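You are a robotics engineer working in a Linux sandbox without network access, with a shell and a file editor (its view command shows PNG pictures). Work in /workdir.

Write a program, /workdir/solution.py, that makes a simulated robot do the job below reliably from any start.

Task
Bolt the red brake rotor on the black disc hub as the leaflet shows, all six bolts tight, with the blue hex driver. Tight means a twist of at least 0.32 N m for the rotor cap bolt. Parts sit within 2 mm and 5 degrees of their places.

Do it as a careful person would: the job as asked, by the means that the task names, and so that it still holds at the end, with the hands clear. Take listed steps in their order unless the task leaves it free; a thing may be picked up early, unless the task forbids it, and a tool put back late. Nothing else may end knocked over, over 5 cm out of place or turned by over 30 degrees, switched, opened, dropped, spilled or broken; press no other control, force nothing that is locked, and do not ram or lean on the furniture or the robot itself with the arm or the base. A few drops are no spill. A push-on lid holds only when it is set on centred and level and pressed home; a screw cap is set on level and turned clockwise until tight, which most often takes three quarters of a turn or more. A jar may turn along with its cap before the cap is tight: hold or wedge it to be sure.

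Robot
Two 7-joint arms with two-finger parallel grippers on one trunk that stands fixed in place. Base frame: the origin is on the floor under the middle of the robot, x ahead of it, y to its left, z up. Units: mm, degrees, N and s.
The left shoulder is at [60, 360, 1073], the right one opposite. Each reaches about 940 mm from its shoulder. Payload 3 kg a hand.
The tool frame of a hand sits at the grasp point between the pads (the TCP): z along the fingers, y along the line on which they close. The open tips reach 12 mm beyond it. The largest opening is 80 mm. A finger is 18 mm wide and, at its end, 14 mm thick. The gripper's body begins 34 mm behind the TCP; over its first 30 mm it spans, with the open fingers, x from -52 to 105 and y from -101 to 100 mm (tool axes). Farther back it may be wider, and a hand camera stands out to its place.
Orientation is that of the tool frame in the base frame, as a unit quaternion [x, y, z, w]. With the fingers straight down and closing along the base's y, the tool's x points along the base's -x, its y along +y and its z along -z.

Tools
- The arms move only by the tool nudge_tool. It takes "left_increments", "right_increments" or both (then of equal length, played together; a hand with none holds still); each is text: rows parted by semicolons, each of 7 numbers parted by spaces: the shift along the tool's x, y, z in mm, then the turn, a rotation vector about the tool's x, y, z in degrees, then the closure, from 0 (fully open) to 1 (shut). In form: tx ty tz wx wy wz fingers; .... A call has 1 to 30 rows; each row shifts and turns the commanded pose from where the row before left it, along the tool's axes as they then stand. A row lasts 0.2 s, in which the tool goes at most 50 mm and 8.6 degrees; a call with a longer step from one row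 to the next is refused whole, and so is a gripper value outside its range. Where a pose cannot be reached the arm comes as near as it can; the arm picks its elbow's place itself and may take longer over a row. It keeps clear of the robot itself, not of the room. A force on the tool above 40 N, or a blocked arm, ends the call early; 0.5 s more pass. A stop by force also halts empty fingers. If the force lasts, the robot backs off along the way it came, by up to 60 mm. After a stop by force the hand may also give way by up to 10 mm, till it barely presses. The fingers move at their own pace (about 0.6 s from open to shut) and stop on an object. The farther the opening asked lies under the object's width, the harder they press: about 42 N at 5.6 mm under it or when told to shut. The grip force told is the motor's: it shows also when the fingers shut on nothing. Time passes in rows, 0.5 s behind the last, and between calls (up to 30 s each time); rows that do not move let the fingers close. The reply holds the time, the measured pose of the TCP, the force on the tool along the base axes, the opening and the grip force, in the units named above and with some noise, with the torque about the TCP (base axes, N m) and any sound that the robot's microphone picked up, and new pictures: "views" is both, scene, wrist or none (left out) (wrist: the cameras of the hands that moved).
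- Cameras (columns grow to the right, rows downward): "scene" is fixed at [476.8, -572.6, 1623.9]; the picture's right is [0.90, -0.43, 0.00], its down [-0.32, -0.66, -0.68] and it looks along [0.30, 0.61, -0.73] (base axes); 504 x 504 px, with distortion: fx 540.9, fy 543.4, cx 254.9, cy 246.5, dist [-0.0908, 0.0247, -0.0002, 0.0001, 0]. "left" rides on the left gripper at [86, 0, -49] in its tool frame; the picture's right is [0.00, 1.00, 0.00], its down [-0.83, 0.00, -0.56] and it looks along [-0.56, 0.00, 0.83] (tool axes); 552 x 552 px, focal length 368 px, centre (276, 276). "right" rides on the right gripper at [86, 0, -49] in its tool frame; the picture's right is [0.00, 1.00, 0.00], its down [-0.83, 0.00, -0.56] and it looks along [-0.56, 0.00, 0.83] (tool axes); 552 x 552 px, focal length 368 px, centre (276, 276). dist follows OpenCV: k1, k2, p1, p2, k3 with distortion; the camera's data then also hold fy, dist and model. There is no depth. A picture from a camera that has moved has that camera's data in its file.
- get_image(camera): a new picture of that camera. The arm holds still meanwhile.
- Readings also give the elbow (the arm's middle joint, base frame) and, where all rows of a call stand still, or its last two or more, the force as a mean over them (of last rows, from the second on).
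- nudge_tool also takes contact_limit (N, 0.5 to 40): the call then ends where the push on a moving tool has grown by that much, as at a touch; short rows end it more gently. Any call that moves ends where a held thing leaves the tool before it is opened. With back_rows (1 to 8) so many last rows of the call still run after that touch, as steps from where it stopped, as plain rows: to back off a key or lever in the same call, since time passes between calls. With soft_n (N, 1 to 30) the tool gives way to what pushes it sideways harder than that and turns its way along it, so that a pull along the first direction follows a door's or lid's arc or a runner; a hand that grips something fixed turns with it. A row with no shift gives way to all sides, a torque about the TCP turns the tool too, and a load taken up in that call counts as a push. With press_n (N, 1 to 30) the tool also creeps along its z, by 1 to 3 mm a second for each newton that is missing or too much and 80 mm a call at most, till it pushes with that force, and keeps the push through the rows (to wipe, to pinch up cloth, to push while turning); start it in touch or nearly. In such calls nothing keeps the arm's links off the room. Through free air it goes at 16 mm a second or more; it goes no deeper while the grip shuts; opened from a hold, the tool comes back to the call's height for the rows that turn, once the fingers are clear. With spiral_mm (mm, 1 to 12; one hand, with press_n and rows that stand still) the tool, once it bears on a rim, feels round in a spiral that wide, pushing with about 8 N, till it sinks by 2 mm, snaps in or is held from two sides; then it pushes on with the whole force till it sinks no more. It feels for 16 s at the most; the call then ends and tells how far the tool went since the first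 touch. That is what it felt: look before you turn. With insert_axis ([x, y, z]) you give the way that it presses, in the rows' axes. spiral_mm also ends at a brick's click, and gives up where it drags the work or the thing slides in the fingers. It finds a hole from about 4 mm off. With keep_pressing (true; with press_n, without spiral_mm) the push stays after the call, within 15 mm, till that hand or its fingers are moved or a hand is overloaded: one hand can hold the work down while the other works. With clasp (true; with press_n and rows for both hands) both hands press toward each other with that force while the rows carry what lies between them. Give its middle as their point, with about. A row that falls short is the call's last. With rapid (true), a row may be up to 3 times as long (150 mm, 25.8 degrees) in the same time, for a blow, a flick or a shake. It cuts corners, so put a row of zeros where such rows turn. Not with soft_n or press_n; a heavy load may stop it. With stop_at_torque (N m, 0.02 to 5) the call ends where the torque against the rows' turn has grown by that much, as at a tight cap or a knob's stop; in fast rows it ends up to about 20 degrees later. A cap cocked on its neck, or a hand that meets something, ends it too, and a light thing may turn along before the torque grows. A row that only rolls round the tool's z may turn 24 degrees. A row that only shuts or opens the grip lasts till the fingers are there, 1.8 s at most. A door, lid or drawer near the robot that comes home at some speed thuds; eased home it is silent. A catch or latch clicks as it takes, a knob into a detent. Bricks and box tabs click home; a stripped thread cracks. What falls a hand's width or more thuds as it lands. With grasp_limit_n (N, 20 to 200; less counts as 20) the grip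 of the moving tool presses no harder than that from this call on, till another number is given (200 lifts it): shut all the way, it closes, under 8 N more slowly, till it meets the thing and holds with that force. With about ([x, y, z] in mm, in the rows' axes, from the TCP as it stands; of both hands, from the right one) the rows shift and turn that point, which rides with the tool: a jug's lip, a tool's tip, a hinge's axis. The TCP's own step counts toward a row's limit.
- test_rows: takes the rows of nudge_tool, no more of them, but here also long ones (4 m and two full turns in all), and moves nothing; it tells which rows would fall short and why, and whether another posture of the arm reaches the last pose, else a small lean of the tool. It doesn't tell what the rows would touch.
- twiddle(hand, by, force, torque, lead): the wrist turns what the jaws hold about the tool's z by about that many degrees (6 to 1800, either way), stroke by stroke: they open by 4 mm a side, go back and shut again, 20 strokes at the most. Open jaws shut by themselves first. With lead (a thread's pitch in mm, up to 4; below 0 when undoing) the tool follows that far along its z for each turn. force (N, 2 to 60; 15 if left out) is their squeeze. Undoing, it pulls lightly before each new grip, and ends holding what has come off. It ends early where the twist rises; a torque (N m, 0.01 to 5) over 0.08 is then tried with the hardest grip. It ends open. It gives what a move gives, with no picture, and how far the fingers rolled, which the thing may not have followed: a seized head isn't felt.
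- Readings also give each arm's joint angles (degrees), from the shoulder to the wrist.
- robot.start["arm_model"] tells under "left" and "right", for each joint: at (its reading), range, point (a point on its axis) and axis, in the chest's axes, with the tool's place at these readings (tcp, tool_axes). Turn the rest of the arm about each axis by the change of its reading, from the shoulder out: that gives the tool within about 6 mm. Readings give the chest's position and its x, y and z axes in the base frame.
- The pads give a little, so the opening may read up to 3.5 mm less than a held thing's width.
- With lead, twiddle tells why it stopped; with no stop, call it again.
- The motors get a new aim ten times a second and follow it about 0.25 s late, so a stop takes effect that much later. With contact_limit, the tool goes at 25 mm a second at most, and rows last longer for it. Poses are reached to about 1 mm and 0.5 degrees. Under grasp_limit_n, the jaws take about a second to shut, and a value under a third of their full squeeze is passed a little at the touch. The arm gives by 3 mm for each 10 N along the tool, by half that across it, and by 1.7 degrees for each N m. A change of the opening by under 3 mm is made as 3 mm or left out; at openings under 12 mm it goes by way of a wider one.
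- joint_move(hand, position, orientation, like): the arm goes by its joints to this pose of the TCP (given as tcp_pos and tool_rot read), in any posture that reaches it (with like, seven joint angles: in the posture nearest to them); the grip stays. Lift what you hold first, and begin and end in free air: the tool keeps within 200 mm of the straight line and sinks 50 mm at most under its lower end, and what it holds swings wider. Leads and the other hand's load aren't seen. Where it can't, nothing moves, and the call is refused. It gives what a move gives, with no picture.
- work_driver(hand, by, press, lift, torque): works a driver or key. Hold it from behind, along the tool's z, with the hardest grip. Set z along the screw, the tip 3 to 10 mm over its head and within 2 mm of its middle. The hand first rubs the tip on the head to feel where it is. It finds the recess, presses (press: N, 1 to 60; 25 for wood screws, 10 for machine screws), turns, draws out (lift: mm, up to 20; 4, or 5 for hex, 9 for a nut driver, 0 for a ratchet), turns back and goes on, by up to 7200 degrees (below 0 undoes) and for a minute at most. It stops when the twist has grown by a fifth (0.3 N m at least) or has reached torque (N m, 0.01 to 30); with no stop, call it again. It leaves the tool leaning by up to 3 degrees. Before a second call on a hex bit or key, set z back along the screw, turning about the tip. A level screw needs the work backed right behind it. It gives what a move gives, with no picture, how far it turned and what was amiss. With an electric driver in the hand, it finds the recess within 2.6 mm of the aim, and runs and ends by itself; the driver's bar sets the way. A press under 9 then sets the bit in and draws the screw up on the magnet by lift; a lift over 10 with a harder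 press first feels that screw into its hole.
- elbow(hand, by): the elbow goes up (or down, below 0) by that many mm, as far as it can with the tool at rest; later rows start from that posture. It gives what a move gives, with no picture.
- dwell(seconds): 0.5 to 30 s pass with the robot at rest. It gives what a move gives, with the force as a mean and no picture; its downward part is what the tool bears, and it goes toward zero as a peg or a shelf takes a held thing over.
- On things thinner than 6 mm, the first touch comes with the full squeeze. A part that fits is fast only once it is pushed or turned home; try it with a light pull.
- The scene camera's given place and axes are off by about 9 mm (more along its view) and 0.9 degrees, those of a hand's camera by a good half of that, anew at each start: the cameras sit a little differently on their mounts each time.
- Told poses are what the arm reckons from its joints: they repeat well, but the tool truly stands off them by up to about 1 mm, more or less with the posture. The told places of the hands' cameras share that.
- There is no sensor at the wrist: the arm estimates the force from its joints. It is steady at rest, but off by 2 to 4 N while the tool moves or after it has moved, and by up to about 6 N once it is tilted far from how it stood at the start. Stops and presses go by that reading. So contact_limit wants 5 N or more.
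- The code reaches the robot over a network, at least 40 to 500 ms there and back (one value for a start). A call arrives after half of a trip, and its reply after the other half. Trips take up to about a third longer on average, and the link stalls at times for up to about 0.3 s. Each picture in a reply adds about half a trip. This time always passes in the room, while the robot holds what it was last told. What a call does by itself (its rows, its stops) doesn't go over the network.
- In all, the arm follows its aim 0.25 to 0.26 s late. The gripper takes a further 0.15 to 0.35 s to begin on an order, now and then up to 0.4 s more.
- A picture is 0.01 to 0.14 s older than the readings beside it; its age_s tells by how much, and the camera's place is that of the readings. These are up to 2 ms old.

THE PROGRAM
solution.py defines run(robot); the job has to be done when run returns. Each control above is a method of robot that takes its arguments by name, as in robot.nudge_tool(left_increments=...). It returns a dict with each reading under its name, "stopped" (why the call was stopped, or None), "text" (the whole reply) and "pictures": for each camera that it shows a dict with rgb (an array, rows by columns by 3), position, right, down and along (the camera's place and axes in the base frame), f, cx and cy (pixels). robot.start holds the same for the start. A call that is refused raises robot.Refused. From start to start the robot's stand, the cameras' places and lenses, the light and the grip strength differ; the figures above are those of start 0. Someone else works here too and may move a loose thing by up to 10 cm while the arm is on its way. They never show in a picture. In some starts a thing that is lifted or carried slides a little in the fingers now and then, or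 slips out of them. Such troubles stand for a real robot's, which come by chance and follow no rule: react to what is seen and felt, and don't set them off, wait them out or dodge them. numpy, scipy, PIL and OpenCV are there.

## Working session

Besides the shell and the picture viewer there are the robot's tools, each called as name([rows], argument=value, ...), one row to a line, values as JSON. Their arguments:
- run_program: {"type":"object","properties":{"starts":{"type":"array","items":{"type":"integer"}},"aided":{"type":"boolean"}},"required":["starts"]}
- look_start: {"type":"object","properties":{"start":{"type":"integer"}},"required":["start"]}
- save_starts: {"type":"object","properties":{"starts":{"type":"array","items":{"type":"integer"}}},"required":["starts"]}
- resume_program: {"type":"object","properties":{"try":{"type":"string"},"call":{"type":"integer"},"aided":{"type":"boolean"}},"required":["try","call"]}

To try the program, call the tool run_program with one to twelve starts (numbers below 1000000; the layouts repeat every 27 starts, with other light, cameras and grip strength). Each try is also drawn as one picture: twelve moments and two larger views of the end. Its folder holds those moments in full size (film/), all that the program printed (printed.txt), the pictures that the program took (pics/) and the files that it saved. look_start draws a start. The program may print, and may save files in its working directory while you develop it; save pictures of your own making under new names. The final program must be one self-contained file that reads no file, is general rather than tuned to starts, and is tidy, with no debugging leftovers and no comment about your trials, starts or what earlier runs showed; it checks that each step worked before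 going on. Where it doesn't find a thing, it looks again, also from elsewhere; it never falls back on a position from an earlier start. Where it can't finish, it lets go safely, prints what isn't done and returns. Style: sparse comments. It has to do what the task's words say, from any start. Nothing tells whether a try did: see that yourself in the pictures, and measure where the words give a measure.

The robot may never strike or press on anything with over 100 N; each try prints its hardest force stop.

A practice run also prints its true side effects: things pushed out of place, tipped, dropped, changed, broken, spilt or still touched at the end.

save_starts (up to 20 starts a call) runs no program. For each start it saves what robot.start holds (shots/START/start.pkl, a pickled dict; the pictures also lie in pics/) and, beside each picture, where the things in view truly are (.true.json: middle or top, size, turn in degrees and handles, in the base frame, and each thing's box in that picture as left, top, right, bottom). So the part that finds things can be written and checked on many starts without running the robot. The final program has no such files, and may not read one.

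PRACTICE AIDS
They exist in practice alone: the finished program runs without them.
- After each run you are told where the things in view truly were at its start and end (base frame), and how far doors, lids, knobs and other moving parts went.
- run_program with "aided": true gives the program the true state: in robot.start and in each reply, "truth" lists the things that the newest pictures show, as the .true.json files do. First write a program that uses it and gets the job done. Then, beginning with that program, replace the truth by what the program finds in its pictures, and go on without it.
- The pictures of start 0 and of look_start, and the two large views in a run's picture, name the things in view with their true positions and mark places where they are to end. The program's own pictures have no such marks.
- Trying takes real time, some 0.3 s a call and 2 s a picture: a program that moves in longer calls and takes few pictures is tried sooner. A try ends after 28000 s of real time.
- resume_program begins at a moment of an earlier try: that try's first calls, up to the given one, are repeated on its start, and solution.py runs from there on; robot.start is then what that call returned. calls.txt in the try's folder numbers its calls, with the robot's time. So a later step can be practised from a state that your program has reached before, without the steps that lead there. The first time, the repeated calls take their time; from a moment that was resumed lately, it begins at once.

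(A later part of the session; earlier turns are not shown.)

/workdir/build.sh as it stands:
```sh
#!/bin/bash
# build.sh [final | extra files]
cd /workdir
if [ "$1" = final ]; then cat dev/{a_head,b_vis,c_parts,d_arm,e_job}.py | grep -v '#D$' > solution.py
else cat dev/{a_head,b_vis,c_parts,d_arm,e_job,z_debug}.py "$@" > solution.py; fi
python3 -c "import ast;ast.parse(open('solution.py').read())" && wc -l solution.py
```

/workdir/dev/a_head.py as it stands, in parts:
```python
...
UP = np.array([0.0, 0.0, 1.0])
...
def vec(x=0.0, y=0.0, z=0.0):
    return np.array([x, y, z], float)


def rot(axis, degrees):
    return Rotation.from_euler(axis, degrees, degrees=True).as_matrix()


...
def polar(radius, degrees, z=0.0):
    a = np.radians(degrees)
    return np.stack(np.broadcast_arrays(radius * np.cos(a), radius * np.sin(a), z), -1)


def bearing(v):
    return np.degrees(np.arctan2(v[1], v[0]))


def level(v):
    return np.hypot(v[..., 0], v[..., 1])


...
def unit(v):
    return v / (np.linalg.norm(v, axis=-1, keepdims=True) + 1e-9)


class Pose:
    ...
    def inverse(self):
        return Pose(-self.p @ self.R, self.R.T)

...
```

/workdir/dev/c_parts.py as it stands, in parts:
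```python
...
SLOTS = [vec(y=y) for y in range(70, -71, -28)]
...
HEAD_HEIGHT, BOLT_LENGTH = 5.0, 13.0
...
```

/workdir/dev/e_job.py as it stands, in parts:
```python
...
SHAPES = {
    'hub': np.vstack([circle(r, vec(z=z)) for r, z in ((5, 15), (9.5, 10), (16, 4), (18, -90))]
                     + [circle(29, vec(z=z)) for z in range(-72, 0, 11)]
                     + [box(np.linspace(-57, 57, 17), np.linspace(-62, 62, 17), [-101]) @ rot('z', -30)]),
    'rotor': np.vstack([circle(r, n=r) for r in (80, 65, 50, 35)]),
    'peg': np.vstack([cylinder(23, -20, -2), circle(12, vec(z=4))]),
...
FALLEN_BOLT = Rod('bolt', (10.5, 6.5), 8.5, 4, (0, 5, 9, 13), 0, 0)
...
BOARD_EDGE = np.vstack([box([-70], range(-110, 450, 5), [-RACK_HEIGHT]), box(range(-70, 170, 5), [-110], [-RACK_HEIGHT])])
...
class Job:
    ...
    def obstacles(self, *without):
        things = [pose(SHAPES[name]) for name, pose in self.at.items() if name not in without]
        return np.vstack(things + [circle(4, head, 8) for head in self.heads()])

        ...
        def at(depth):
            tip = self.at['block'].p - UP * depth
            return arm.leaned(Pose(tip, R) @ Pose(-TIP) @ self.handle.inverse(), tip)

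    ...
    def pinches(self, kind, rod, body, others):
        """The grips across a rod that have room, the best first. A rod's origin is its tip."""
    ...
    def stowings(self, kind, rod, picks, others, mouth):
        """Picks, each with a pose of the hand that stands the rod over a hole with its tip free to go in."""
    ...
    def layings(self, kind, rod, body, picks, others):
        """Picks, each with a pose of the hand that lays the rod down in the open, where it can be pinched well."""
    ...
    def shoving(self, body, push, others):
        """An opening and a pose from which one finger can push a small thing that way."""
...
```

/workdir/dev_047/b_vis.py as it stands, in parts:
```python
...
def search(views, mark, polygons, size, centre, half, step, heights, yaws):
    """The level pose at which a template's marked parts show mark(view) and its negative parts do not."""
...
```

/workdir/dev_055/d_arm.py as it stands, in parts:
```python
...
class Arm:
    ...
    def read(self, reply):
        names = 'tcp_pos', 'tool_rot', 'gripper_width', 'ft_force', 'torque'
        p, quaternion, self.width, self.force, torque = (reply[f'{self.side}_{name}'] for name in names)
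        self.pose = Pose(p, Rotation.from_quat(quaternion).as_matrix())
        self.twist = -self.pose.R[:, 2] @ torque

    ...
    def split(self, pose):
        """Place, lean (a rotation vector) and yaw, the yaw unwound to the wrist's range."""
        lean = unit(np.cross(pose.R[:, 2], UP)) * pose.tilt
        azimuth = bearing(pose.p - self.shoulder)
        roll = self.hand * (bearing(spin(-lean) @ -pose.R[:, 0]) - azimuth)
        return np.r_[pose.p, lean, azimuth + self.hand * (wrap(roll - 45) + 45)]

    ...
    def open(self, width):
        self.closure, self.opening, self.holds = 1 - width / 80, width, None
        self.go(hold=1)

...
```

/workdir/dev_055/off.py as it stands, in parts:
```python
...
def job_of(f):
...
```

```bash
cd /workdir; ls -la /tmp/boltsets.pkl /tmp/boltposes.pkl; cat dev/drop.py dev/h_bolt1.py; for f in runs/05*_start*/trace.txt; do awk -v f=${f:5:12} '/TROUBLE the bolt is not in/{d=1} /glint/&&d{ if ($0 ~ /score +([89]|1[0-9]|2[0-9])\./) {print f, $0; d=0} }' $f; done | cut -c1-170
```

```text
-rw-r--r-- 1 agent agent 10814 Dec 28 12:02 /tmp/boltposes.pkl
-rw-r--r-- 1 agent agent 16516 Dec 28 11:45 /tmp/boltsets.pkl


# DROPS: {thing: how many times it is let go in mid-travel}
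import random
_go = Arm.go
DROPPED = []
def go(self, *goals, **options):
    caller = sys._getframe(1)
    if not (caller.f_code.co_name == 'travel' and caller.f_back.f_code.co_name in ('mount_rotor', 'lower_bolt', 'tighten') and DROPS.get(self.holds, 0) > 0
            and caller.f_back.f_back.f_code.co_name != 'return_bolt' and random.random() < CHANCE):
        return _go(self, *goals, **options)
    DROPS[self.holds] -= 1
    rows = []
    self.send = lambda r, **o: rows.extend(r)
    _go(self, *goals, **options)
    del self.send
    at = random.randrange(0, max(1, min(len(rows) - 5, 13)))
    rows = rows[:at + 4]
    wide = 1 - (GRIP_WIDTHS[self.holds][1] + 6.5) / 80
    text = '; '.join(' '.join(f'{v:.4f}' for v in (*row, 1.0 if i < at else wide)) for i, row in enumerate(rows))
    self.read(self.robot.nudge_tool(**{self.side + '_increments': text})); self.aim = self.pose
    dbg('DROPPED', self.holds, at, len(rows), self.pose)
    DROPPED.append(self.holds)
    _go(self, hold=2)
Arm.go = go
CHANCE = 1
DROPS = {'bolt': 3}
PATIENCE = 8
_next = _Job.next_step
_failed = failed
def failed(job, trouble):
    _failed(job, trouble)
    job.hopeless = 'no room' in str(trouble)
_Job.next_step = lambda job: None if getattr(job, 'hopeless', 0) or len(job.heights) >= 1 and not DROPS['bolt'] else _next(job)
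052_start186  186  367.6 glint [ 704.53 -307.41  805.95] 0.42722952 score 18.44 [ 704.99 -307.85  805.67] [ 0. -0. -1.]
052_start187  158  278.4 glint [ 720.89 -130.25  820.28] 0.27668267 score 21.94 [ 721.81 -130.29  815.28] [ 0.02 -0.01  1.  ]
052_start188  163  279.6 glint [676.92 -74.23 817.71] 0.19135532 score 18.80 [675.29 -74.74 814.26] [ 0.01 -0.    1.  ]
052_start189  157  282.0 glint [694.21 -22.61 823.81] 0.033766888 score 8.07 [691.31 -27.26 828.69] [-0.58 -0.74  0.34]
052_start189  462  918.2 glint [694.22 -22.27 823.81] 0.028222596 score 8.08 [691.03 -27.26 828.67] [-0.57 -0.75  0.34]
052_start190  142  270.7 glint [ 590.02 -217.52  832.46] 0.22746828 score 10.88 [ 589.92 -220.02  832.33] [ 0.01  0.01 -1.  ]
052_start191  160  285.1 glint [ 639.97 -222.3   828.92] 0.2329927 score 11.92 [ 640.06 -220.05  824.73] [-0.01  0.01  1.  ]
052_start191  225  403.8 glint [ 640.1  -221.99  828.92] 0.22783881 score 13.53 [ 639.16 -220.24  824.26] [-0.02 -0.    1.  ]
052_start192  199  319.3 glint [ 665.53 -237.64  817.12] 0.3071382 score 13.86 [ 665.3  -241.37  812.31] [0.51 0.79 0.34]
052_start192  405  729.5 glint [ 640.34 -277.58  832.12] 0.29051825 score 8.13 [ 640.98 -273.44  828.97] [ 0.   -0.94  0.34]
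052_start193  164  313.8 glint [ 734.77 -229.55  835.5 ] 0.27187175 score 20.51 [ 734.68 -230.91  832.49] [ 0.01 -0.01  1.  ]
052_start193  263  507.7 glint [ 739.7  -269.89  829.5 ] 0.24590328 score 12.62 [ 739.57 -269.66  824.5 ] [-0.01  0.01  1.  ]
052_start194  159  292.9 glint [676.32 -99.83 820.59] 0.3033115 score 19.88 [676.33 -99.56 815.66] [ 0.02 -0.01  1.  ]
052_start195  159  314.3 glint [ 682.66 -130.05  835.73] 0.23862946 score 22.21 [ 683.24 -129.85  832.33] [0.01 0.01 1.  ]
052_start195  258  523.8 glint [ 689.65 -157.75  835.73] 0.22646551 score 23.79 [ 690.   -158.02  832.26] [ 0.01 -0.    1.  ]
052_start196  198  343.1 glint [ 636.99 -110.07  820.29] 0.31939638 score 20.48 [ 636.52 -109.04  815.29] [-0.01 -0.01  1.  ]
052_start196  299  532.3 glint [637.28 -87.51 814.29] 0.27533913 score 18.54 [639.45 -86.13 811.98] [-0.81 -0.49  0.33]
052_start197  158  288.7 glint [ 675.09 -172.78  814.01] 0.30709004 score 21.16 [ 677.19 -171.05  812.12] [-0.64 -0.7   0.31]
052_start197  292  566.1 glint [ 650.11 -165.23  814.01] 0.2675626 score 20.15 [ 650.56 -163.74  811.73] [ 0.26 -0.9   0.34]
053_start186  379  654.9 glint [647.56 -42.45 814.58] 0.25561225 score 18.81 [646.26 -42.79 812.63] [ 0.73 -0.58  0.36]
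053_start188  156  272.6 glint [674.3  -19.51 814.87] 0.3121445 score 24.76 [671.86 -19.94 812.41] [0.9  0.21 0.38]
053_start189  160  293.7 glint [ 664.41 -174.69  814.87] 0.29963428 score 13.97 [ 662.93 -176.18  811.69] [0.9  0.35 0.27]
053_start189  292  569.3 glint [636.85 -72.43 814.87] 0.24775535 score 15.78 [632.82 -74.55 811.6 ] [0.97 0.1  0.24]
053_start189  526 1102.1 glint [ 689.42 -179.75  832.87] 0.2980974 score 13.10 [ 689.89 -176.36  829.48] [-0.01 -0.93  0.37]
053_start190  142  273.3 glint [612.45 -82.79 817.51] 0.26952755 score 19.69 [611.8  -81.3  812.52] [ 0.38 -0.86  0.34]
053_start190  330  745.9 glint [667.73 -40.44 940.51] 0.2028795 score 24.25 [666.85 -42.33 936.8 ] [-0.  0.  1.]
053_start190  430  956.5 glint [ 589.95 -215.23  835.51] 0.28574863 score 9.27 [ 589.71 -218.56  830.52] [0.16 0.63 0.76]
053_start191  159  291.6 glint [670.08 -92.07 819.66] 0.35732454 score 20.14 [670.12 -90.73 814.66] [-0.01 -0.01  1.  ]
053_start191  258  492.9 glint [ 660.66 -127.97  819.66] 0.36456686 score 23.19 [ 659.49 -128.8   814.67] [ 0. -0.  1.]
053_start191  357  692.5 glint [ 640.25 -215.29  831.66] 0.22089851 score 10.56 [ 640.52 -216.79  829.01] [0.08 0.8  0.59]
053_start192  142  240.4 glint [ 693.33 -145.3   820.26] 0.36879262 score 22.78 [ 692.85 -145.63  815.26] [-0.01  0.01  1.  ]
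053_start192  242  431.8 glint [ 655.62 -232.4   820.26] 0.19386798 score 18.83 [ 654.73 -234.08  815.26] [0.01 0.01 1.  ]
053_start192  405  783.1 glint [ 670.69 -135.08  817.26] 0.27602917 score 16.78 [ 668.82 -134.24  812.59] [ 0.66 -0.64  0.39]
053_start193  168  328.4 glint [ 710.2  -237.34  814.16] 0.31074524 score 12.32 [ 710.08 -236.05  811.7 ] [ 0.35 -0.85  0.4 ]
053_start193  303  628.4 glint [ 724.97 -224.82  814.16] 0.2731384 score 14.61 [ 727.07 -225.43  811.62] [-0.69 -0.6   0.4 ]
053_start193  434  906.0 glint [725.18 -97.43 820.16] 0.34639755 score 20.44 [725.79 -98.56 815.16] [ 0.   -0.01  1.  ]
053_start194  214  375.7 glint [ 688.63 -209.63  835.48] 0.20979422 score 18.87 [ 688.16 -207.72  833.61] [ 0.01 -0.01  1.  ]
053_start194  322  587.7 glint [ 671.13 -222.39  817.48] 0.27770025 score 10.23 [ 673.65 -225.73  813.03] [-0.79  0.53  0.3 ]
053_start194  764 1660.0 glint [668.48 -41.87 817.48] 0.2948859 score 22.46 [669.07 -43.32 813.2 ] [-0.02 -0.    1.  ]
053_start195  158  313.2 glint [ 689.73 -170.26  830.01] 0.2257192 score 13.83 [ 690.24 -169.38  825.01] [-0.02 -0.01  1.  ]
053_start195  222  442.2 glint [ 702.19 -155.62  818.01] 0.20863552 score 9.06 [ 701.64 -156.2   814.84] [ 0.01 -0.   -1.  ]
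053_start195  412  903.4 glint [674.89 -75.48 821.01] 0.3322543 score 16.28 [676.22 -76.08 821.91] [ 0.02 -0.   -1.  ]
053_start196  141  237.7 glint [684.25 -59.89 814.35] 0.25011975 score 16.98 [683.64 -61.17 810.91] [0.72 0.58 0.38]
053_start197  159  292.5 glint [682.98 -32.66 940.12] 0.13403538 score 23.24 [684.41 -34.09 937.23] [-0.  0.  1.]
053_start197  257  487.9 glint [ 639.93 -222.38  829.12] 0.23287953 score 17.85 [ 640.06 -220.52  824.46] [-0.02  0.    1.  ]
053_start197  322  612.1 glint [ 655.32 -115.35  814.12] 0.1839621 score 22.11 [ 656.85 -116.25  811.83] [-0.9  -0.22  0.38]
056_start202  469 1012.3 glint [ 598.05 -115.1   814.14] 0.29204294 score 16.47 [ 598.83 -116.55  811.62] [0.25 0.91 0.33]
056_start204  534 1134.0 glint [ 737.77 -111.91  814.79] 0.25918582 score 10.25 [ 736.27 -110.79  812.34] [ 0.75 -0.59  0.31]
```

```bash
cd /workdir; cat > dev/t84.py <<'EOF'
exec(open('/workdir/dev/off.py').read())
import time
def cases():
    for f in sorted(glob.glob('runs/05[0-9]_start*/trace.txt')):
        dropped = False
        for l in open(f):
            dropped |= 'TROUBLE the bolt is not in' in l
            m = re.search(r'^ *(\d+) .* score (\S+) \[(.*)\] \[(.*)\]', l) if ' glint ' in l and dropped else None
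            if m and float(m[2]) > 8.1:
                dropped = False
                st = [s for s in sorted(glob.glob(f[:-9] + 'state_*')) if int(s.split('state_')[1][:4]) < int(m[1])]
                if st: yield f[5:17], st[-1], np.array(m[3].split(), float), unit(np.array(m[4].split(), float))
def category(job, bolt):
    rack, p = job.at['rack'], bolt(vec(z=-6.5))
    others = np.vstack([job.obstacles(), rack(BOARD_EDGE)])
    rod, body = bolt @ Pose(-UP * BOLT_LENGTH), bolt(SHAPES['bolt'])
    picks = job.pinches(FALLEN_BOLT, rod, body, others)
    r = 'STOW' if next(job.stowings(FALLEN_BOLT, rod, picks, others, rack(SLOTS[-1])), None) else 'LAY' if next(job.layings(FALLEN_BOLT, rod, body, picks, others), None) else None
    if not r:
        low = others[abs(others[:, 2] - p[2] - 8) < 11]
        def is_free(push):
            x, y, _ = rack.inverse()(p + push)
            return x > -55 and abs(y + 110) > 15 and cdist(np.linspace(p, p + push)[:, :2], low[:, :2]).min(initial=9) > 3
        r = 'SHOVE' if any(job.shoving(body, push, others) for push in filter(is_free, (polar(25, way) for way in range(0, 360, 30)))) else 'NONE'
    return r, len(picks)
if __name__ == '__main__' and sys.argv[0].endswith('t84.py'):
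  for name, st, p, axis in list(cases())[int(sys.argv[1])::2]:
    job = job_of(st); job.layings_made = 0; rack, hub = job.at['rack'], job.at['hub']
    if min(np.linalg.norm(p - rack(sl) + UP * 1.5) for sl in SLOTS) < 3: continue
    bolt = Pose(p, rot('z', bearing(axis)) @ rot('y', np.degrees(np.arccos(axis[2])))) @ Pose(UP * 6.5)
    t = time.time()
    print(name, rack.inverse()(p).round(), (p - hub.p).round(), 'r %.0f' % level(p - hub.p), axis[2].round(1), *category(job, bolt), '%.0f s' % (time.time() - t), flush=True)
EOF
(timeout 560 python3 dev/t84.py 0 > /tmp/a.txt 2>&1 &  timeout 560 python3 dev/t84.py 1 > /tmp/b.txt 2>&1; wait); cat /tmp/a.txt /tmp/b.txt
```

```text
052_start186 [  15. -158.  -21.] [  46. -359. -124.] r 362 -1.0 LAY 241 10 s
052_start188 [-14.  74. -12.] [  13. -129. -115.] r 129 1.0 SHOVE 0 1 s
052_start190 [ -0. -70.   6.] [ -95. -240.  -98.] r 258 -1.0 LAY 143 2 s
052_start192 [  1. -73.   3.] [ -94. -243. -101.] r 261 0.3 STOW 64 0 s
052_start195 [ -7. -30.   6.] [  27. -228.  -98.] r 230 1.0 STOW 66 0 s
052_start196 [ 47.  41. -11.] [ -49. -129. -114.] r 138 1.0 STOW 8 0 s
052_start197 [ 37. -21. -14.] [ -21. -211. -117.] r 212 0.3 LAY 8 1 s
053_start186 [-44. 107. -14.] [ -12.  -93. -117.] r 94 0.4 SHOVE 0 0 s
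053_start189 [-26. -76. -15.] [   7. -276. -118.] r 276 0.3 LAY 57 1 s
053_start189 [  0. -77.   3.] [  34. -277. -100.] r 279 0.4 STOW 20 0 s
053_start190 [ 77. 108. 110.] [-19. -62.   7.] r 64 1.0 STOW 362 0 s
053_start191 [ 30.  59. -11.] [ -29. -130. -115.] r 133 1.0 STOW 8 0 s
053_start191 [  0. -67.   3.] [ -59. -256. -100.] r 263 0.6 STOW 42 1 s
053_start192 [ 14. -34. -11.] [ -81. -204. -115.] r 220 1.0 STOW 3 0 s
053_start193 [-30. -36. -14.] [  -0. -245. -118.] r 245 0.4 LAY 1 0 s
053_start193 [-14. 101. -11.] [  15. -107. -114.] r 108 1.0 STOW 7 0 s
053_start194 [-17. -76. -13.] [  14. -279. -118.] r 279 0.3 LAY 12 0 s
053_start195 [-14.  24.  -5.] [  21. -175. -108.] r 176 -1.0 SHOVE 0 0 s
053_start197 [ 44. 116. 111.] [-15. -74.   8.] r 75 1.0 STOW 358 0 s
053_start197 [ 17.  34. -14.] [ -42. -156. -118.] r 162 0.4 SHOVE 0 4 s
056_start204 [ -4.  89. -14.] [  31. -113. -117.] r 117 0.3 LAY 1 1 s
052_start187 [-19.  70. -11.] [  14. -132. -115.] r 132 1.0 SHOVE 0 1 s
052_start189 [  -5. -126.  -24.] [  29. -327. -127.] r 328 0.3 STOW 42 0 s
052_start192 [ 25. -41. -14.] [ -70. -211. -118.] r 222 0.3 LAY 2 1 s
052_start193 [ -5. -31.   6.] [  22. -237.  -97.] r 238 1.0 STOW 68 0 s
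052_start194 [-15.  50. -11.] [  16. -150. -115.] r 151 1.0 NONE 0 8 s
052_start195 [  0. -58.   6.] [  33. -256.  -97.] r 259 1.0 STOW 98 0 s
052_start196 [ 50.  64. -14.] [ -46. -106. -117.] r 116 0.3 LAY 1 0 s
052_start197 [ 10. -14. -14.] [ -48. -204. -118.] r 210 0.3 SHOVE 0 4 s
053_start188 [-17. 130. -14.] [  12.  -73. -117.] r 74 0.4 NONE 0 9 s
053_start189 [-57.  25. -15.] [ -23. -175. -118.] r 176 0.2 LAY 39 0 s
053_start190 [ 22.  69. -14.] [ -74. -101. -117.] r 125 0.3 SHOVE 0 4 s
053_start190 [ -0. -68.   4.] [ -95. -238.  -99.] r 256 0.8 LAY 62 1 s
053_start191 [ 19.  22. -11.] [ -40. -168. -115.] r 173 1.0 STOW 2 0 s
053_start192 [ 52.  55. -11.] [ -42. -116. -115.] r 123 1.0 STOW 3 0 s
053_start192 [ 28.  66. -14.] [ -67. -104. -117.] r 124 0.4 SHOVE 0 2 s
053_start193 [-13. -26. -15.] [  16. -234. -118.] r 235 0.4 LAY 2 0 s
053_start194 [ -3. -58.   7.] [  29. -261.  -98.] r 263 1.0 STOW 138 0 s
053_start194 [-22. 109. -13.] [   9.  -96. -115.] r 96 1.0 SHOVE 0 0 s
053_start195 [ 12. -56. -12.] [  47. -255. -115.] r 259 -1.0 LAY 2 0 s
053_start196 [ 94.  89. -15.] [  -2.  -81. -118.] r 81 0.4 NONE 0 10 s
056_start202 [-42.  34. -15.] [-100. -152. -118.] r 182 0.3 LAY 15 0 s
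```

```bash
cd /workdir; for d in runs/0[2-5]*_start*; do t=$d/trace.txt; [ -f $t ] || continue; if grep -q "DROPPED" $t; then f=F; else f=n; fi; s=$(grep -n "left the tool" $t | awk '{print $2}' | tr '\n' ' '); [ -n "$s" ] && [ $f = n ] && echo "${d:5} calls: $s : $(grep 'TROUBLE.*not in the fingers' $t | awk '{print $6}' | tr '\n' ' ') | $(tail -1 $d/printed.txt | cut -c1-60)"; done; ls -d runs/0[2-5]*_start* | cut -c6-8 | uniq -c | tr '\n' ' '
```

```text
022_start102 calls: 44  : hub  | at call 44 81.6
022_start104 calls: 38  : hub  | at call 38 60.9
022_start110 calls: 43  : hub  | at call 43 76.4
025_start101 calls: 41  : hub  | Done: the rotor is on the hub and its six bolts are tight.
025_start104 calls: 40 82 124 166 208 250  : hub hub hub hub hub hub  | Not done: the rotor is not on the hub and no bolt is in.
025_start106 calls: 113 204  : bolt bolt  | Not done: 3 of the 6 bolts are in and 3 are tight.
025_start108 calls: 139 186 233 280  : hub hub hub hub hub hub  | Not done: the rotor is not on the hub and no bolt is in.
025_start110 calls: 142 190  : hub hub hub hub  | Done: the rotor is on the hub and its six bolts are tight.
025_start2 calls: 45  : hub  | Not done: 3 of the 6 bolts are in and 0 are tight.
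026_start104 calls: 54  :  | <run_path>.Trouble: the right hand was stopped in row 7 (rig
029_start104 calls: 58  :  | <run_path>.Trouble: the right hand was stopped in row 1 (rig
030_start104 calls: 51  :  | <run_path>.Trouble: the right hand was stopped in row 10 (ri
032_start114 calls: 191  : bolt  | Not done: 1 of the 6 bolts are in and 0 are tight.
032_start115 calls: 223  : bolt  | Not done: 1 of the 6 bolts are in and 0 are tight.
032_start116 calls: 174  : bolt  | Not done: 1 of the 6 bolts are in and 0 are tight.
032_start117 calls: 145  : bolt  | Not done: 0 of the 6 bolts are in and 0 are tight.
032_start118 calls: 181  : bolt  | Not done: 1 of the 6 bolts are in and 0 are tight.
032_start119 calls: 196  : bolt  | Not done: 0 of the 6 bolts are in and 0 are tight.
032_start120 calls: 79 235  : bolt bolt  | Not done: 1 of the 6 bolts are in and 0 are tight.
033_start123 calls: 208  : bolt  | Not done: 1 of the 6 bolts are in and 0 are tight.
033_start126 calls: 356  : bolt  | Not done: 4 of the 6 bolts are in and 3 are tight.
033_start127 calls: 261  : bolt  | Not done: 2 of the 6 bolts are in and 0 are tight.
033_start128 calls: 157  : driver  | Not done: 3 of the 6 bolts are in and 0 are tight.
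033_start132 calls: 247  : bolt  | Not done: 0 of the 6 bolts are in and 0 are tight.
035_start123 calls: 111  : bolt  | Not done: 0 of the 6 bolts are in and 0 are tight.
035_start127 calls: 46  : rotor  | Not done: the rotor is not on the hub and no bolt is in.
035_start132 calls: 149  : bolt  | Not done: 2 of the 6 bolts are in and 0 are tight.
036_start133 calls: 41  :  | Not done: 3 of the 6 bolts are in and 0 are tight.
037_start140 calls: 44  :  | <run_path>.Trouble: the fingers do not come free of the hub
037_start144 calls: 46  :  | <run_path>.Trouble: the rotor is not in the fingers
046_start169 calls: 120  : bolt  | Not done: 2 of the 6 bolts are in and 0 are tight.
050_start172 calls: 48  :  | Done: the rotor is on the hub and its six bolts are tight.
051_start183 calls: 231  :  | <run_path>.Trouble: the driver is not in the fingers
053_start187 calls: 52 118  : rotor  | Not done: the rotor is not on the hub and no bolt is in.
056_start202 calls: 158 416  : driver bolt  | Done: the rotor is on the hub and its six bolts are tight.
056_start204 calls: 70 482  : rotor bolt  | Not done: 5 of the 6 bolts are in and 3 are tight.
056_start207 calls: 68  : rotor  | Done: the rotor is on the hub and its six bolts are tight.
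      1 020       1 021      12 022       1 023       1 024      12 025       1 026       1 027       1 028       1 029       1 030       1 031      12 032      12 033       6 034       8 035       5 036       8 037      12 039       1 040       2 041      10 042       1 045      12 046       2 047       1 048       2 049       2 050      12 051      12 052      12 053      12 054      12 055      12 056 
```

```bash
cd /workdir; awk '$1>=150 && $1<=160' runs/056_start202/trace.txt | cut -c1-220;  awk '$1>=66 && $1<=70' runs/056_start204/trace.txt | cut -c1-220; awk '$1>=111 && $1<=121' runs/056_start204/trace.txt | cut -c1-220; awk '$1>=64 && $1<=68' runs/056_start207/trace.txt | cut -c1-220; awk '$1>=412 && $1<=416' runs/056_start202/trace.txt | cut -c1-220; echo; awk '$1>=380 && $1<=389' runs/056_start209/trace.txt | cut -c1-220; grep -B3 -A2 "passed its" runs/056_start211/trace.txt | cut -c1-220
```

```text
 150  294.2     r go 3 <681.80 45.80 973.00 y147.26 t0.26> e [ 0.54 -0.56  0.54] f [2.50 -0.70 -1.40] tw 0.00 w 13.30 g 0.10  
 151  294.2     look 38 e [ 0.54 -0.56  0.54] [-0.22 -0.21 -0.01]
 151  294.2 seen rotor <698.87 35.14 931.58 y-29.98 t0.00> 0.75 moved [0.01 0.06 0.02] tried 0
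 151  294.2 seen bolt <679.64 47.19 941.58 y0.00 t0.00> 0.88 moved [-0.78  0.07  0.  ] tried 0
 151  294.2 ===== start_bolt
 152  296.2     r go 1 <681.80 45.80 973.00 y147.26 t0.26> e [ 0.27 -0.28  0.27] f [2.40 -0.80 -1.40] tw 0.00 w 40.20 g 0.10  
 153  301.0     r go 20 <750.60 -170.90 963.50 y-90.16 t0.23> e [ 0.56 -0.36  1.08] f [1.50 -1.50 -0.10] tw -0.08 w 40.20 g 0.10  
 154  301.0     look 39 e [ 0.56 -0.36  1.08] [-0.14 -0.15 -0.13]
 154  301.0 seen driver <750.33 -170.92 922.42 y-90.11 t0.00> 0.95 moved [ 0.28 -0.37  0.  ] tried 0
 155  304.1     r go 9 <750.30 -170.50 922.20 y-90.32 t0.23> e [-0.03  0.42 -0.22] f [1.50 -0.50 -0.20] tw 0.16 w 40.20 g 0.10  
 156  305.5     r go 1 <750.20 -170.40 922.30 y-90.16 t0.23> e [-0.13  0.52 -0.12] f [1.40 -0.70 0.00] tw 0.16 w 17.10 g 24.00  
 157  306.5     r go 1 <750.20 -170.40 922.30 y-90.16 t0.26> e [-0.13  0.52 -0.12] f [1.30 -0.70 0.10] tw 0.16 w 17.10 g 24.00  
 158  309.3     r go 14 <749.90 -170.80 977.10 y-90.32 t0.23> e [0. 0. 0.] f [0.60 -2.10 -1.50] tw -0.09 w 0.00 g 16.80 stopped in row 11 (right hand): the held thing left the tool; the commanded pose is now the measured
 158  309.3 ##### TROUBLE the driver is not in the fingers
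 158  309.3 ===== trouble
  66  139.4     l go 8 <739.40 130.70 839.70 y96.89 t0.16> e [-0.1  -0.72 -0.16] f [0.10 -1.00 0.60] tw 0.06 w 28.00 g 0.00  
  67  140.8     l go 1 <739.30 131.00 839.80 y96.97 t0.16> e [-0.2  -0.42 -0.06] f [-0.40 -0.50 0.50] tw 0.08 w 17.90 g 30.90  
  68  141.8     l go 1 <739.40 130.90 839.80 y96.97 t0.16> e [-0.1  -0.52 -0.06] f [-0.20 -0.60 0.30] tw 0.09 w 17.90 g 31.00  
  69  143.6     l go 5 <739.50 130.80 859.80 y96.89 t0.26> e [ 0.   -0.62 -0.06] f [-0.80 -0.80 -1.40] tw -0.06 w 17.90 g 31.60  
  70  145.6     l go 15 <733.70 126.40 979.50 y96.00 t0.11> e [0. 0. 0.] f [0.30 -0.30 0.00] tw 0.07 w 0.00 g 23.80 stopped in row 6 (left hand): the held thing left the tool; the commanded pose is now the measured o 
  70  145.6 ##### TROUBLE the rotor is not in the fingers
  70  145.6 ===== trouble
 111  216.2     look 35 e [0.39 0.55 0.33] [-0.29  0.09 -0.08]
 111  216.2 hub <705.78 0.89 930.03 y-31.78 t0.00> 0.96 0.55
 111  216.2 hub <705.78 0.89 930.03 y-31.78 t0.00>
 111  216.2 ===== survey
 112  220.1     r go 12 <399.80 -400.30 1149.90 y179.89 t0.16> e [-0.2 -0.3 -0.1] f [0.40 0.70 0.40] tw -0.04 w 67.80 g 0.10  
 113  223.7     l go 14 <683.20 0.10 1019.80 y-179.18 t7.91> e [-0.36 -0.44  0.29] f [0.90 -0.50 0.40] tw 0.14 w 68.00 g 0.10  
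 114  223.7     look 36 e [-0.36 -0.44  0.29] [-0.16 -0.   -0.03]
 115  226.9     l go 10 <695.30 20.20 1020.20 y120.92 t8.12> e [0.94 0.24 0.69] f [-0.20 -1.10 0.60] tw 0.00 w 68.00 g 0.00  
 116  226.9     look 37 e [0.94 0.24 0.69] [ 0.   -0.    0.11]
 116  226.9 hub <706.11 0.78 929.13 y-31.74 t0.00> 0.96 0.62
 117  229.0     l go 1 <695.30 20.20 1020.10 y121.02 t7.97> e [0.47 0.12 0.24] f [-0.10 -1.00 0.40] tw 0.01 w 28.00 g 0.10  
 118  229.0 grip <-52.07 48.56 2.00 y-133.00 t0.00> -5.43 -5.43
 119  233.5     l go 16 <749.40 208.60 858.80 y-158.05 t20.58> e [-0.24  0.71 -0.15] f [-0.80 1.60 0.70] tw 0.07 w 28.30 g 1.00  
 120  233.5     look 38 e [-0.24  0.71 -0.15] [ 0.08  0.04 -0.05]
 120  233.5 seen rotor <790.14 146.97 838.32 y-28.34 t20.25> 0.13 moved [ 5.81  5.91 -0.07] tried 24
 120  233.5 ##### TROUBLE the rotor is not where it should be
 120  233.5 ===== trouble
  64  113.7     l go 8 <639.80 180.80 840.20 y97.13 t0.26> e [ 0.7  -0.25  0.22] f [0.60 0.00 0.40] tw -0.08 w 28.20 g 0.00  
  65  114.7     l go 1 <639.70 180.70 840.30 y96.97 t0.41> e [ 0.6  -0.35  0.32] f [-0.70 -0.40 -0.50] tw -0.09 w 17.90 g 25.80  
  66  115.5     l go 1 <639.70 180.80 840.20 y97.22 t0.16> e [ 0.6  -0.25  0.22] f [1.10 -1.40 -0.30] tw -0.11 w 17.90 g 26.00  
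  67  117.1     l go 5 <639.30 181.40 860.00 y97.29 t0.16> e [0.21 0.39 0.02] f [-1.20 -1.10 -1.30] tw 0.01 w 17.90 g 25.90  
  68  118.5     l go 14 <638.80 181.30 953.20 y97.22 t0.16> e [0. 0. 0.] f [0.20 -0.80 -0.90] tw -0.30 w 0.00 g 20.80 stopped in row 4 (left hand): the held thing left the tool; the commanded pose is now the measured o 
  68  118.5 ##### TROUBLE the rotor is not in the fingers
  68  118.5 ===== trouble
 412  899.2     r go 1 <641.60 -79.60 842.40 y-130.36 t15.12> e [0.1 0.  0.2] f [1.10 -1.80 -1.40] tw -0.01 w 14.00 g 0.20  
 413  900.6     r go 1 <641.60 -79.60 842.40 y-130.36 t15.12> e [0.1 0.  0.2] f [1.00 -1.80 -1.50] tw -0.01 w 7.00 g 24.10  
 414  901.6     r go 1 <641.60 -79.60 842.40 y-130.36 t15.12> e [0.1 0.  0.2] f [1.00 -1.90 -1.40] tw -0.01 w 7.00 g 24.70  
 415  903.4     r go 5 <641.40 -79.10 855.20 y-130.25 t14.96> e [-0.1  0.5  0. ] f [1.40 -1.80 -1.00] tw -0.03 w 7.00 g 23.80  
 415  903.4 ===== take_bolt
 416  905.1     r go 28 <624.40 -100.50 956.50 y-130.36 t15.12> e [0. 0. 0.] f [0.50 -1.40 -0.70] tw -0.09 w 0.00 g 18.80 stopped in row 5 (right hand): the held thing left the tool; the commanded pose is now the measure
 416  905.1 ##### TROUBLE the bolt is not in the fingers
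 416  905.1 ===== trouble

 380  738.4     look 55 e [-0.34 -0.33  0.13] [-0.14 -0.12  0.03]
 380  738.4 seen rotor <705.31 0.47 931.06 y-32.18 t0.00> 0.73 moved [-0.26  0.38 -0.11] tried 0
 380  738.4 seen bolt <724.24 -12.65 941.06 y0.00 t0.00> 0.88 moved [ 0.95 -0.44  0.  ] tried 0
 380  738.4 ===== start_bolt
 380  738.4 plan 8 3.50 11.18 <738.96 -128.88 839.95 y-70.01 t8.00> <683.71 -9.52 950.00 y24.82 t8.00>
 381  739.4     r go 1 <722.20 -12.30 972.20 y-35.38 t0.26> e [-0.07 -0.17  0.17] f [1.40 0.90 -0.40] tw -0.01 w 13.80 g 0.10  
 382  742.2     r go 11 <739.20 -129.10 856.50 y-70.00 t7.76> e [ 0.24 -0.22  0.55] f [0.10 0.30 0.00] tw 0.18 w 13.80 g 0.00  
 383  742.2     look 56 e [ 0.24 -0.22  0.55] [-0.18  0.06  0.12]
 383  742.2 seen rack <740.08 -200.79 826.01 y0.14 t0.00> 0.71 moved [ 0.53 -0.22  0.  ] tried 0
 383  742.2 seen bolt <739.82 -130.77 831.01 y0.00 t0.00> 0.75 moved [-0.09  0.02  0.  ] tried 0
 384  743.6     r go 4 <739.80 -129.60 843.00 y-70.00 t7.76> e [ 0.59 -0.51  0.05] f [1.90 0.40 0.50] tw 0.24 w 13.80 g 0.10  
 385  746.0     r go 11 <739.30 -129.20 840.30 y-70.00 t7.76> e [0. 0. 0.] f [1.40 -0.40 1.20] tw 0.12 w 13.80 g 0.10 stopped in row 9 (right hand): the force on the tool changed by as much as was asked; the commanded  
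 386  747.8     r go 7 <739.60 -129.40 840.30 y-69.90 t8.09> e [0. 0. 0.] f [1.50 0.70 1.80] tw 0.16 w 13.80 g 0.10 stopped in row 6 (right hand): the force on the tool changed by as much as was asked; the commanded  
 386  747.8 felt [ 0.39 -0.31  0.35]
 387  748.6     r go 1 <739.60 -129.30 841.10 y-69.90 t8.09> e [0.  0.1 0. ] f [1.70 0.20 0.20] tw 0.15 w 13.80 g 0.00  
 388  749.7     r go 1 <739.80 -129.70 842.20 y-69.90 t8.09> e [0. 0. 0.] f [0.30 0.70 0.50] tw 0.18 w 6.10 g 32.90 stopped in row 1 (right hand): the force on the tool passed its limit at 40 N (the readings are from 
 388  749.7 ##### TROUBLE the right hand was stopped in row 1 (right hand): the force on the tool passed its limit at 40 N (the readings are from after the stop); the commanded pose is now the measured one
 388  749.7 ===== trouble
 338  700.5     r go 3 <736.30 -6.70 954.70 y-93.24 t0.41> e [-0.51 -0.01  0.08] f [-0.60 -1.50 0.50] tw 0.14 w 7.00 g 30.30  
 339  701.8     r go 3 <736.40 -6.60 954.40 y-93.32 t0.32> e [-0.41  0.09 -0.22] f [0.30 -0.60 0.40] tw 0.12 w 7.00 g 29.90  
 340  703.0     r go 3 <736.80 -7.10 954.40 y-92.76 t0.26> e [-0.01 -0.41 -0.22] f [-0.50 -0.70 -0.30] tw 0.11 w 7.00 g 30.40  
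 341  705.2     r go 15 <737.30 -6.90 951.10 y-92.76 t0.26> e [0. 0. 0.] f [0.20 -0.70 0.50] tw 0.10 w 6.90 g 29.70 stopped in row 8 (right hand): the force on the tool passed its limit at 40 N (the readings are from 
 342  706.9     r go 10 <736.60 -6.60 948.60 y-92.76 t0.26> e [0. 0. 0.] f [0.50 0.00 -0.70] tw 0.11 w 6.80 g 29.60 stopped in row 6 (right hand): the force on the tool changed by as much as was asked; the commanded  
 343  708.9     r go 5 <736.70 -6.70 948.60 y-93.32 t0.32> e [0. 0. 0.] f [0.50 -0.20 1.80] tw 0.13 w 6.80 g 30.30 stopped in row 5 (right hand): the force on the tool changed by as much as was asked; the commanded  
```

```bash
cd /workdir; cat resume.sh; ./resume.sh runs/056_start204/state_0518_survey.pkl; tail -8 solution.py | cut -c1-200; awk 'length>125{print FILENAME": "FNR": "length}' dev/{a_head,b_vis,c_parts,d_arm,e_job}.py | wc -l
```

```text
#!/bin/bash
# resume.sh STATE_FILE [python lines file]: builds a solution that goes on from that state
cd /workdir
python3 - "$1" <<'PY' > /tmp/resume.py
import sys, base64
print("import base64\n_state = pickle.loads(base64.b64decode(%r))\nJob = lambda robot: restored(robot, _state)" % base64.b64encode(open(sys.argv[1], 'rb').read()))
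PY
./build.sh /tmp/resume.py $2
1706 solution.py
_run, _Job = run, Job


def run(robot):
    _run(Spy(robot))
import base64
_state = pickle.loads(base64.b64decode(b'gASVNREAAAAAAABNBgJ9lCiMAmF0lH2UKIwFcm90b3KUjARQb3NllIwWbnVtcHkuX2NvcmUubXVsdGlhcnJheZSMDF9yZWNvbnN0cnVjdJSTlIwFbnVtcHmUjAduZGFycmF5lJOUSwCFlEMBYpSHlFKUKEsBSwO
Job = lambda robot: restored(robot, _state)
4
```

resume_program(try="056_start204", call=518, aided=true)

```text
start 204: the program ran to its end; ended at 1825 s after 295 calls; force stops 0; side effects: none; picture: runs/057_start204/film.png
truly, at the start (base frame, mm): red brake rotor middle [810.0, 140.0, 838.0], turned -70.0 degrees; rotor cap bolt middle [740.0, -130.0, 825.0], turned -90.0 degrees; rotor cap bolt middle [740.0, -158.0, 825.0], turned -90.0 degrees; rotor cap bolt middle [740.0, -186.0, 825.0], turned -90.0 degrees; rotor cap bolt middle [740.0, -214.0, 825.0], turned -90.0 degrees; rotor cap bolt middle [740.0, -242.0, 825.0], turned -90.0 degrees; rotor cap bolt middle [740.0, -270.0, 825.0], turned -90.0 degrees; rotor job board middle [790.0, -30.0, 824.0], turned -90.0 degrees; black disc hub middle [835.0, -30.0, 877.0], turned -90.0 degrees; green star driver middle [780.0, 429.0, 806.0], turned -90.0 degrees; blue hex driver middle [850.0, -220.0, 871.0], turned -90.0 degrees
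truly, at the end (base frame, mm): red brake rotor middle [706.0, 2.0, 931.0], turned -93.0 degrees; rotor cap bolt middle [686.0, -6.0, 931.0], turned 129.0 degrees
Done: the rotor is on the hub and its six bolts are tight.
```

```bash
cd /workdir; ./resume.sh runs/056_start205/state_0232_tighten.pkl; awk 'length>120{print FILENAME": "FNR": "length}' dev/{a_head,b_vis,c_parts,d_arm,e_job}.py | wc -l
```

```text
1706 solution.py
21
```

resume_program(try="056_start205", call=232, aided=true)

```text
start 205: the program ran to its end; ended at 1752 s after 572 calls; force stops 0; side effects: none; picture: runs/058_start205/film.png
truly, at the start (base frame, mm): red brake rotor middle [760.0, 190.0, 838.0], turned -70.0 degrees; rotor cap bolt middle [690.0, -80.0, 825.0], turned -90.0 degrees; rotor cap bolt middle [690.0, -108.0, 825.0], turned -90.0 degrees; rotor cap bolt middle [690.0, -136.0, 825.0], turned -90.0 degrees; rotor cap bolt middle [690.0, -164.0, 825.0], turned -90.0 degrees; rotor cap bolt middle [690.0, -192.0, 825.0], turned -90.0 degrees; rotor cap bolt middle [690.0, -220.0, 825.0], turned -90.0 degrees; black disc hub middle [785.0, 20.0, 877.0], turned -90.0 degrees; rotor job board middle [740.0, 20.0, 824.0], turned -90.0 degrees; green star driver middle [730.0, 479.0, 806.0], turned -90.0 degrees; blue hex driver middle [800.0, -170.0, 871.0], turned -90.0 degrees
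truly, at the end (base frame, mm): red brake rotor middle [651.0, 48.0, 931.0], turned -94.0 degrees; rotor cap bolt middle [631.0, 39.0, 931.0], turned -2.0 degrees; rotor cap bolt middle [653.0, 70.0, 931.0], turned 82.0 degrees; rotor cap bolt middle [633.0, 61.0, 931.0], turned -80.0 degrees; rotor cap bolt middle [648.0, 26.0, 931.0], turned -15.0 degrees
truly, parts that move: mountain bike axle turns from 0 (shut) to 360 (open) degrees: -0 at the start, -0 to -0 on the way, -0 at the end
start_bolt: the rotor is not where it should be
at call 368 783.3
Done: the rotor is on the hub and its six bolts are tight.
```

```bash
cd /workdir; grep -v "seen driver\|    r go\|    r roll" runs/058_start205/trace.txt | awk '$1<=372' | cut -c1-180 | tail -60;  awk '$1>=360 && $1<=368' runs/058_start205/trace.txt | cut -c1-200
```

```text
 294  607.6 driver <1.13 -0.19 -1.13 y180.00 t0.34> [  0.59   0.18 112.57]
 296  614.3 stroke 10.00 9.18 False
 299  625.7 stroke 9.18 8.58 False
 304  638.1 stroke 8.58 8.08 False
 309  650.5 stroke 8.08 7.39 False
 312  660.6 stroke 7.39 6.99 False
 315  670.9 stroke 6.99 6.28 False
 318  683.0 stroke 6.28 5.88 False
 321  694.3 stroke 5.88 5.18 False
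 326  708.1 stroke 5.18 4.88 False
 331  721.7 stroke 4.88 4.47 True
 337  730.4 ===== tighten
 339  734.6     look 4 e [-0.35 -1.33 -0.8 ] [ 0.16  0.12 -0.47]
 339  734.6         TRUE blue hex driver [799.00 -171.00 936.00] -91.00 0 [874.00 998.00]
 339  734.6         TRUE black disc hub [652.00 48.00 877.00] -91.00 0 [809.00 945.00]
 339  734.6         TRUE wavy brake rotor [1184.00 -251.00 1172.00] -88.00 75 [1094.00 1250.00]
 339  734.6         TRUE slotted brake rotor [1125.00 75.00 801.00] -80.00 0 [800.00 802.00]
 339  734.6 driver <1.51 -0.14 -2.16 y180.00 t0.33> [  0.87  -0.04 111.53]
 339  734.6 seen block <799.25 -170.26 847.04 y-0.34 t0.00> 0.99 moved [-0.19 -0.06  0.  ] tried 0
 345  747.4 stowed [  0.85  -0.25 -38.46]
 347  750.7 ===== return_driver
 347  750.7 plan 0 0 30.65 <689.02 -136.15 838.67 y-59.88 t0.00> <652.40 69.89 949.46 y-92.01 t0.00>
 350  754.9     look 5 e [-0.62 -0.25  0.23] [-0.24 -0.03 -0.24]
 350  754.9         TRUE blue hex driver [798.00 -171.00 871.00] -90.00 2 [808.00 934.00]
 350  754.9 seen rack <689.37 -150.73 825.87 y0.04 t0.00> 0.93 moved [ 0.32 -0.58  0.  ] tried 0
 350  754.9 seen bolt <689.20 -136.68 830.87 y0.00 t0.00> 0.85 moved [-0.16  0.05  0.  ] tried 0
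 353  760.8 felt [-0.    0.48  0.13]
 357  765.6 ===== take_bolt
 359  769.3     look 6 e [-0.49 -0.55  0.14] [ 0.14 -0.34  0.22]
 359  769.3         TRUE rotor cap bolt [652.00 69.00 945.00] -123.00 1 [938.00 952.00]
 359  769.3         TRUE rotor cap bolt [634.00 60.00 931.00] -78.00 0 [924.00 937.00]
 359  769.3         TRUE rotor cap bolt [672.00 57.00 931.00] -73.00 0 [924.00 937.00]
 359  769.3         TRUE blue hex driver [800.00 -170.00 871.00] -90.00 0 [809.00 933.00]
 359  769.3 seen rotor <651.56 47.73 930.68 y-29.10 t0.00> 0.51 moved [-0.07 -0.17 -0.98] tried 0
 359  769.3 seen bolt <651.90 68.25 949.80 y0.22 t0.37> 0.85 moved [-0.04 -0.12  0.  ] tried 0
 364  778.2 depth 4.26 [ 0.6   0.31 -3.28] <0.58 0.02 8.40 y-92.01 t0.00>
 368  783.3     look 7 e [ 0.3  -0.99  0.92] [-0.09  0.54 -0.11]
 368  783.3         TRUE red brake rotor [651.00 48.00 931.00] -94.00 0 [930.00 932.00]
 368  783.3         TRUE rotor cap bolt [654.00 70.00 936.00] -121.00 0 [929.00 942.00]
 368  783.3         TRUE rotor cap bolt [634.00 61.00 931.00] -80.00 0 [924.00 937.00]
 368  783.3         TRUE rotor cap bolt [671.00 57.00 931.00] -75.00 0 [924.00 937.00]
 368  783.3         TRUE rotor cap bolt [649.00 26.00 931.00] -15.00 0 [924.00 937.00]
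 368  783.3         TRUE black disc hub [651.00 48.00 877.00] -93.00 0 [809.00 945.00]
 368  783.3 seen rotor <650.58 47.43 930.91 y-31.50 t0.00> 0.31 moved [-0.97 -0.3   0.23] tried 0
 368  783.3 ##### TROUBLE the rotor is not where it should be
 368  783.3 ===== trouble
 369  783.3         NOW red brake rotor [651.00 48.00 931.00] -94.00 0 [930.00 932.00]
 369  783.3         NOW rotor cap bolt [654.00 70.00 936.00] -121.00 0 [929.00 942.00]
 369  783.3         NOW rotor cap bolt [634.00 61.00 931.00] -80.00 0 [924.00 937.00]
 369  783.3         NOW rotor cap bolt [671.00 57.00 931.00] -75.00 0 [924.00 937.00]
 369  783.3         NOW rotor cap bolt [649.00 26.00 931.00] -15.00 0 [924.00 937.00]
 369  783.3         NOW black disc hub [651.00 48.00 877.00] -93.00 0 [809.00 945.00]
 370  783.3         NOW red brake rotor [651.00 48.00 931.00] -94.00 0 [930.00 932.00]
 370  783.3         NOW rotor cap bolt [654.00 70.00 936.00] -121.00 0 [929.00 942.00]
 370  783.3         NOW rotor cap bolt [634.00 61.00 931.00] -80.00 0 [924.00 937.00]
 370  783.3         NOW rotor cap bolt [671.00 57.00 931.00] -75.00 0 [924.00 937.00]
 370  783.3         NOW rotor cap bolt [649.00 26.00 931.00] -15.00 0 [924.00 937.00]
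 370  783.3         NOW black disc hub [651.00 48.00 877.00] -93.00 0 [809.00 945.00]
 371  785.0     l go 1 <401.10 399.40 1152.30 y179.66 t0.32> e [ 0.2 -0.3  0.3] f [0.60 -0.30 0.30] tw -0.04 w 26.80 g 0.20  
 372  785.9     l go 1 <400.30 400.20 1150.20 y179.66 t0.32> e [0.3 0.2 0.2] f [1.40 0.40 1.00] tw 0.03 w 26.80 g 0.10  
 360  770.9     r go 3 <652.10 69.50 954.70 y-92.11 t0.16> e [-0.3  -0.79 -0.38] f [1.20 -1.50 1.00] tw -0.00 w 6.80 g 31.90  
 361  772.2     r go 3 <652.00 69.50 954.70 y-92.11 t0.16> e [-0.4  -0.79 -0.38] f [1.10 -1.50 1.20] tw 0.01 w 6.80 g 32.20  
 362  773.4     r go 3 <652.00 70.70 954.70 y-92.11 t0.16> e [-0.4   0.41 -0.38] f [0.90 -1.70 2.20] tw 0.10 w 6.80 g 32.10  
 363  775.9     r go 15 <651.80 71.10 950.20 y-92.11 t0.16> e [0. 0. 0.] f [0.80 -0.80 2.50] tw -0.21 w 6.80 g 32.70 stopped in row 9 (right hand): the force on the tool changed by as much as was aske
 364  778.2     r go 8 <653.00 70.60 948.80 y-92.11 t0.49> e [0.6  0.31 2.72] f [1.20 -0.60 5.90] tw 0.01 w 6.80 g 31.90  
 364  778.2 depth 4.26 [ 0.6   0.31 -3.28] <0.58 0.02 8.40 y-92.01 t0.00>
 365  779.9     r go 1 <652.80 70.60 949.00 y-92.11 t0.49> e [0.4  0.31 2.92] f [1.30 -1.20 2.80] tw -0.11 w 14.10 g 0.10  
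 366  782.0     r go 7 <653.70 70.00 972.10 y-92.11 t0.49> e [ 0.9 -0.6  1.1] f [-0.30 -1.10 1.80] tw 0.06 w 13.90 g 0.00  
 367  783.3     r go 3 <652.70 69.30 972.00 y-92.11 t0.49> e [ 0.3  -0.99  0.92] f [0.00 -0.50 1.80] tw 0.02 w 13.90 g 0.00  
 368  783.3     look 7 e [ 0.3  -0.99  0.92] [-0.09  0.54 -0.11]
 368  783.3         TRUE red brake rotor [651.00 48.00 931.00] -94.00 0 [930.00 932.00]
 368  783.3         TRUE rotor cap bolt [654.00 70.00 936.00] -121.00 0 [929.00 942.00]
 368  783.3         TRUE rotor cap bolt [634.00 61.00 931.00] -80.00 0 [924.00 937.00]
 368  783.3         TRUE rotor cap bolt [671.00 57.00 931.00] -75.00 0 [924.00 937.00]
 368  783.3         TRUE rotor cap bolt [649.00 26.00 931.00] -15.00 0 [924.00 937.00]
 368  783.3         TRUE black disc hub [651.00 48.00 877.00] -93.00 0 [809.00 945.00]
 368  783.3 seen rotor <650.58 47.43 930.91 y-31.50 t0.00> 0.31 moved [-0.97 -0.3   0.23] tried 0
 368  783.3 ##### TROUBLE the rotor is not where it should be
 368  783.3 ===== trouble
```

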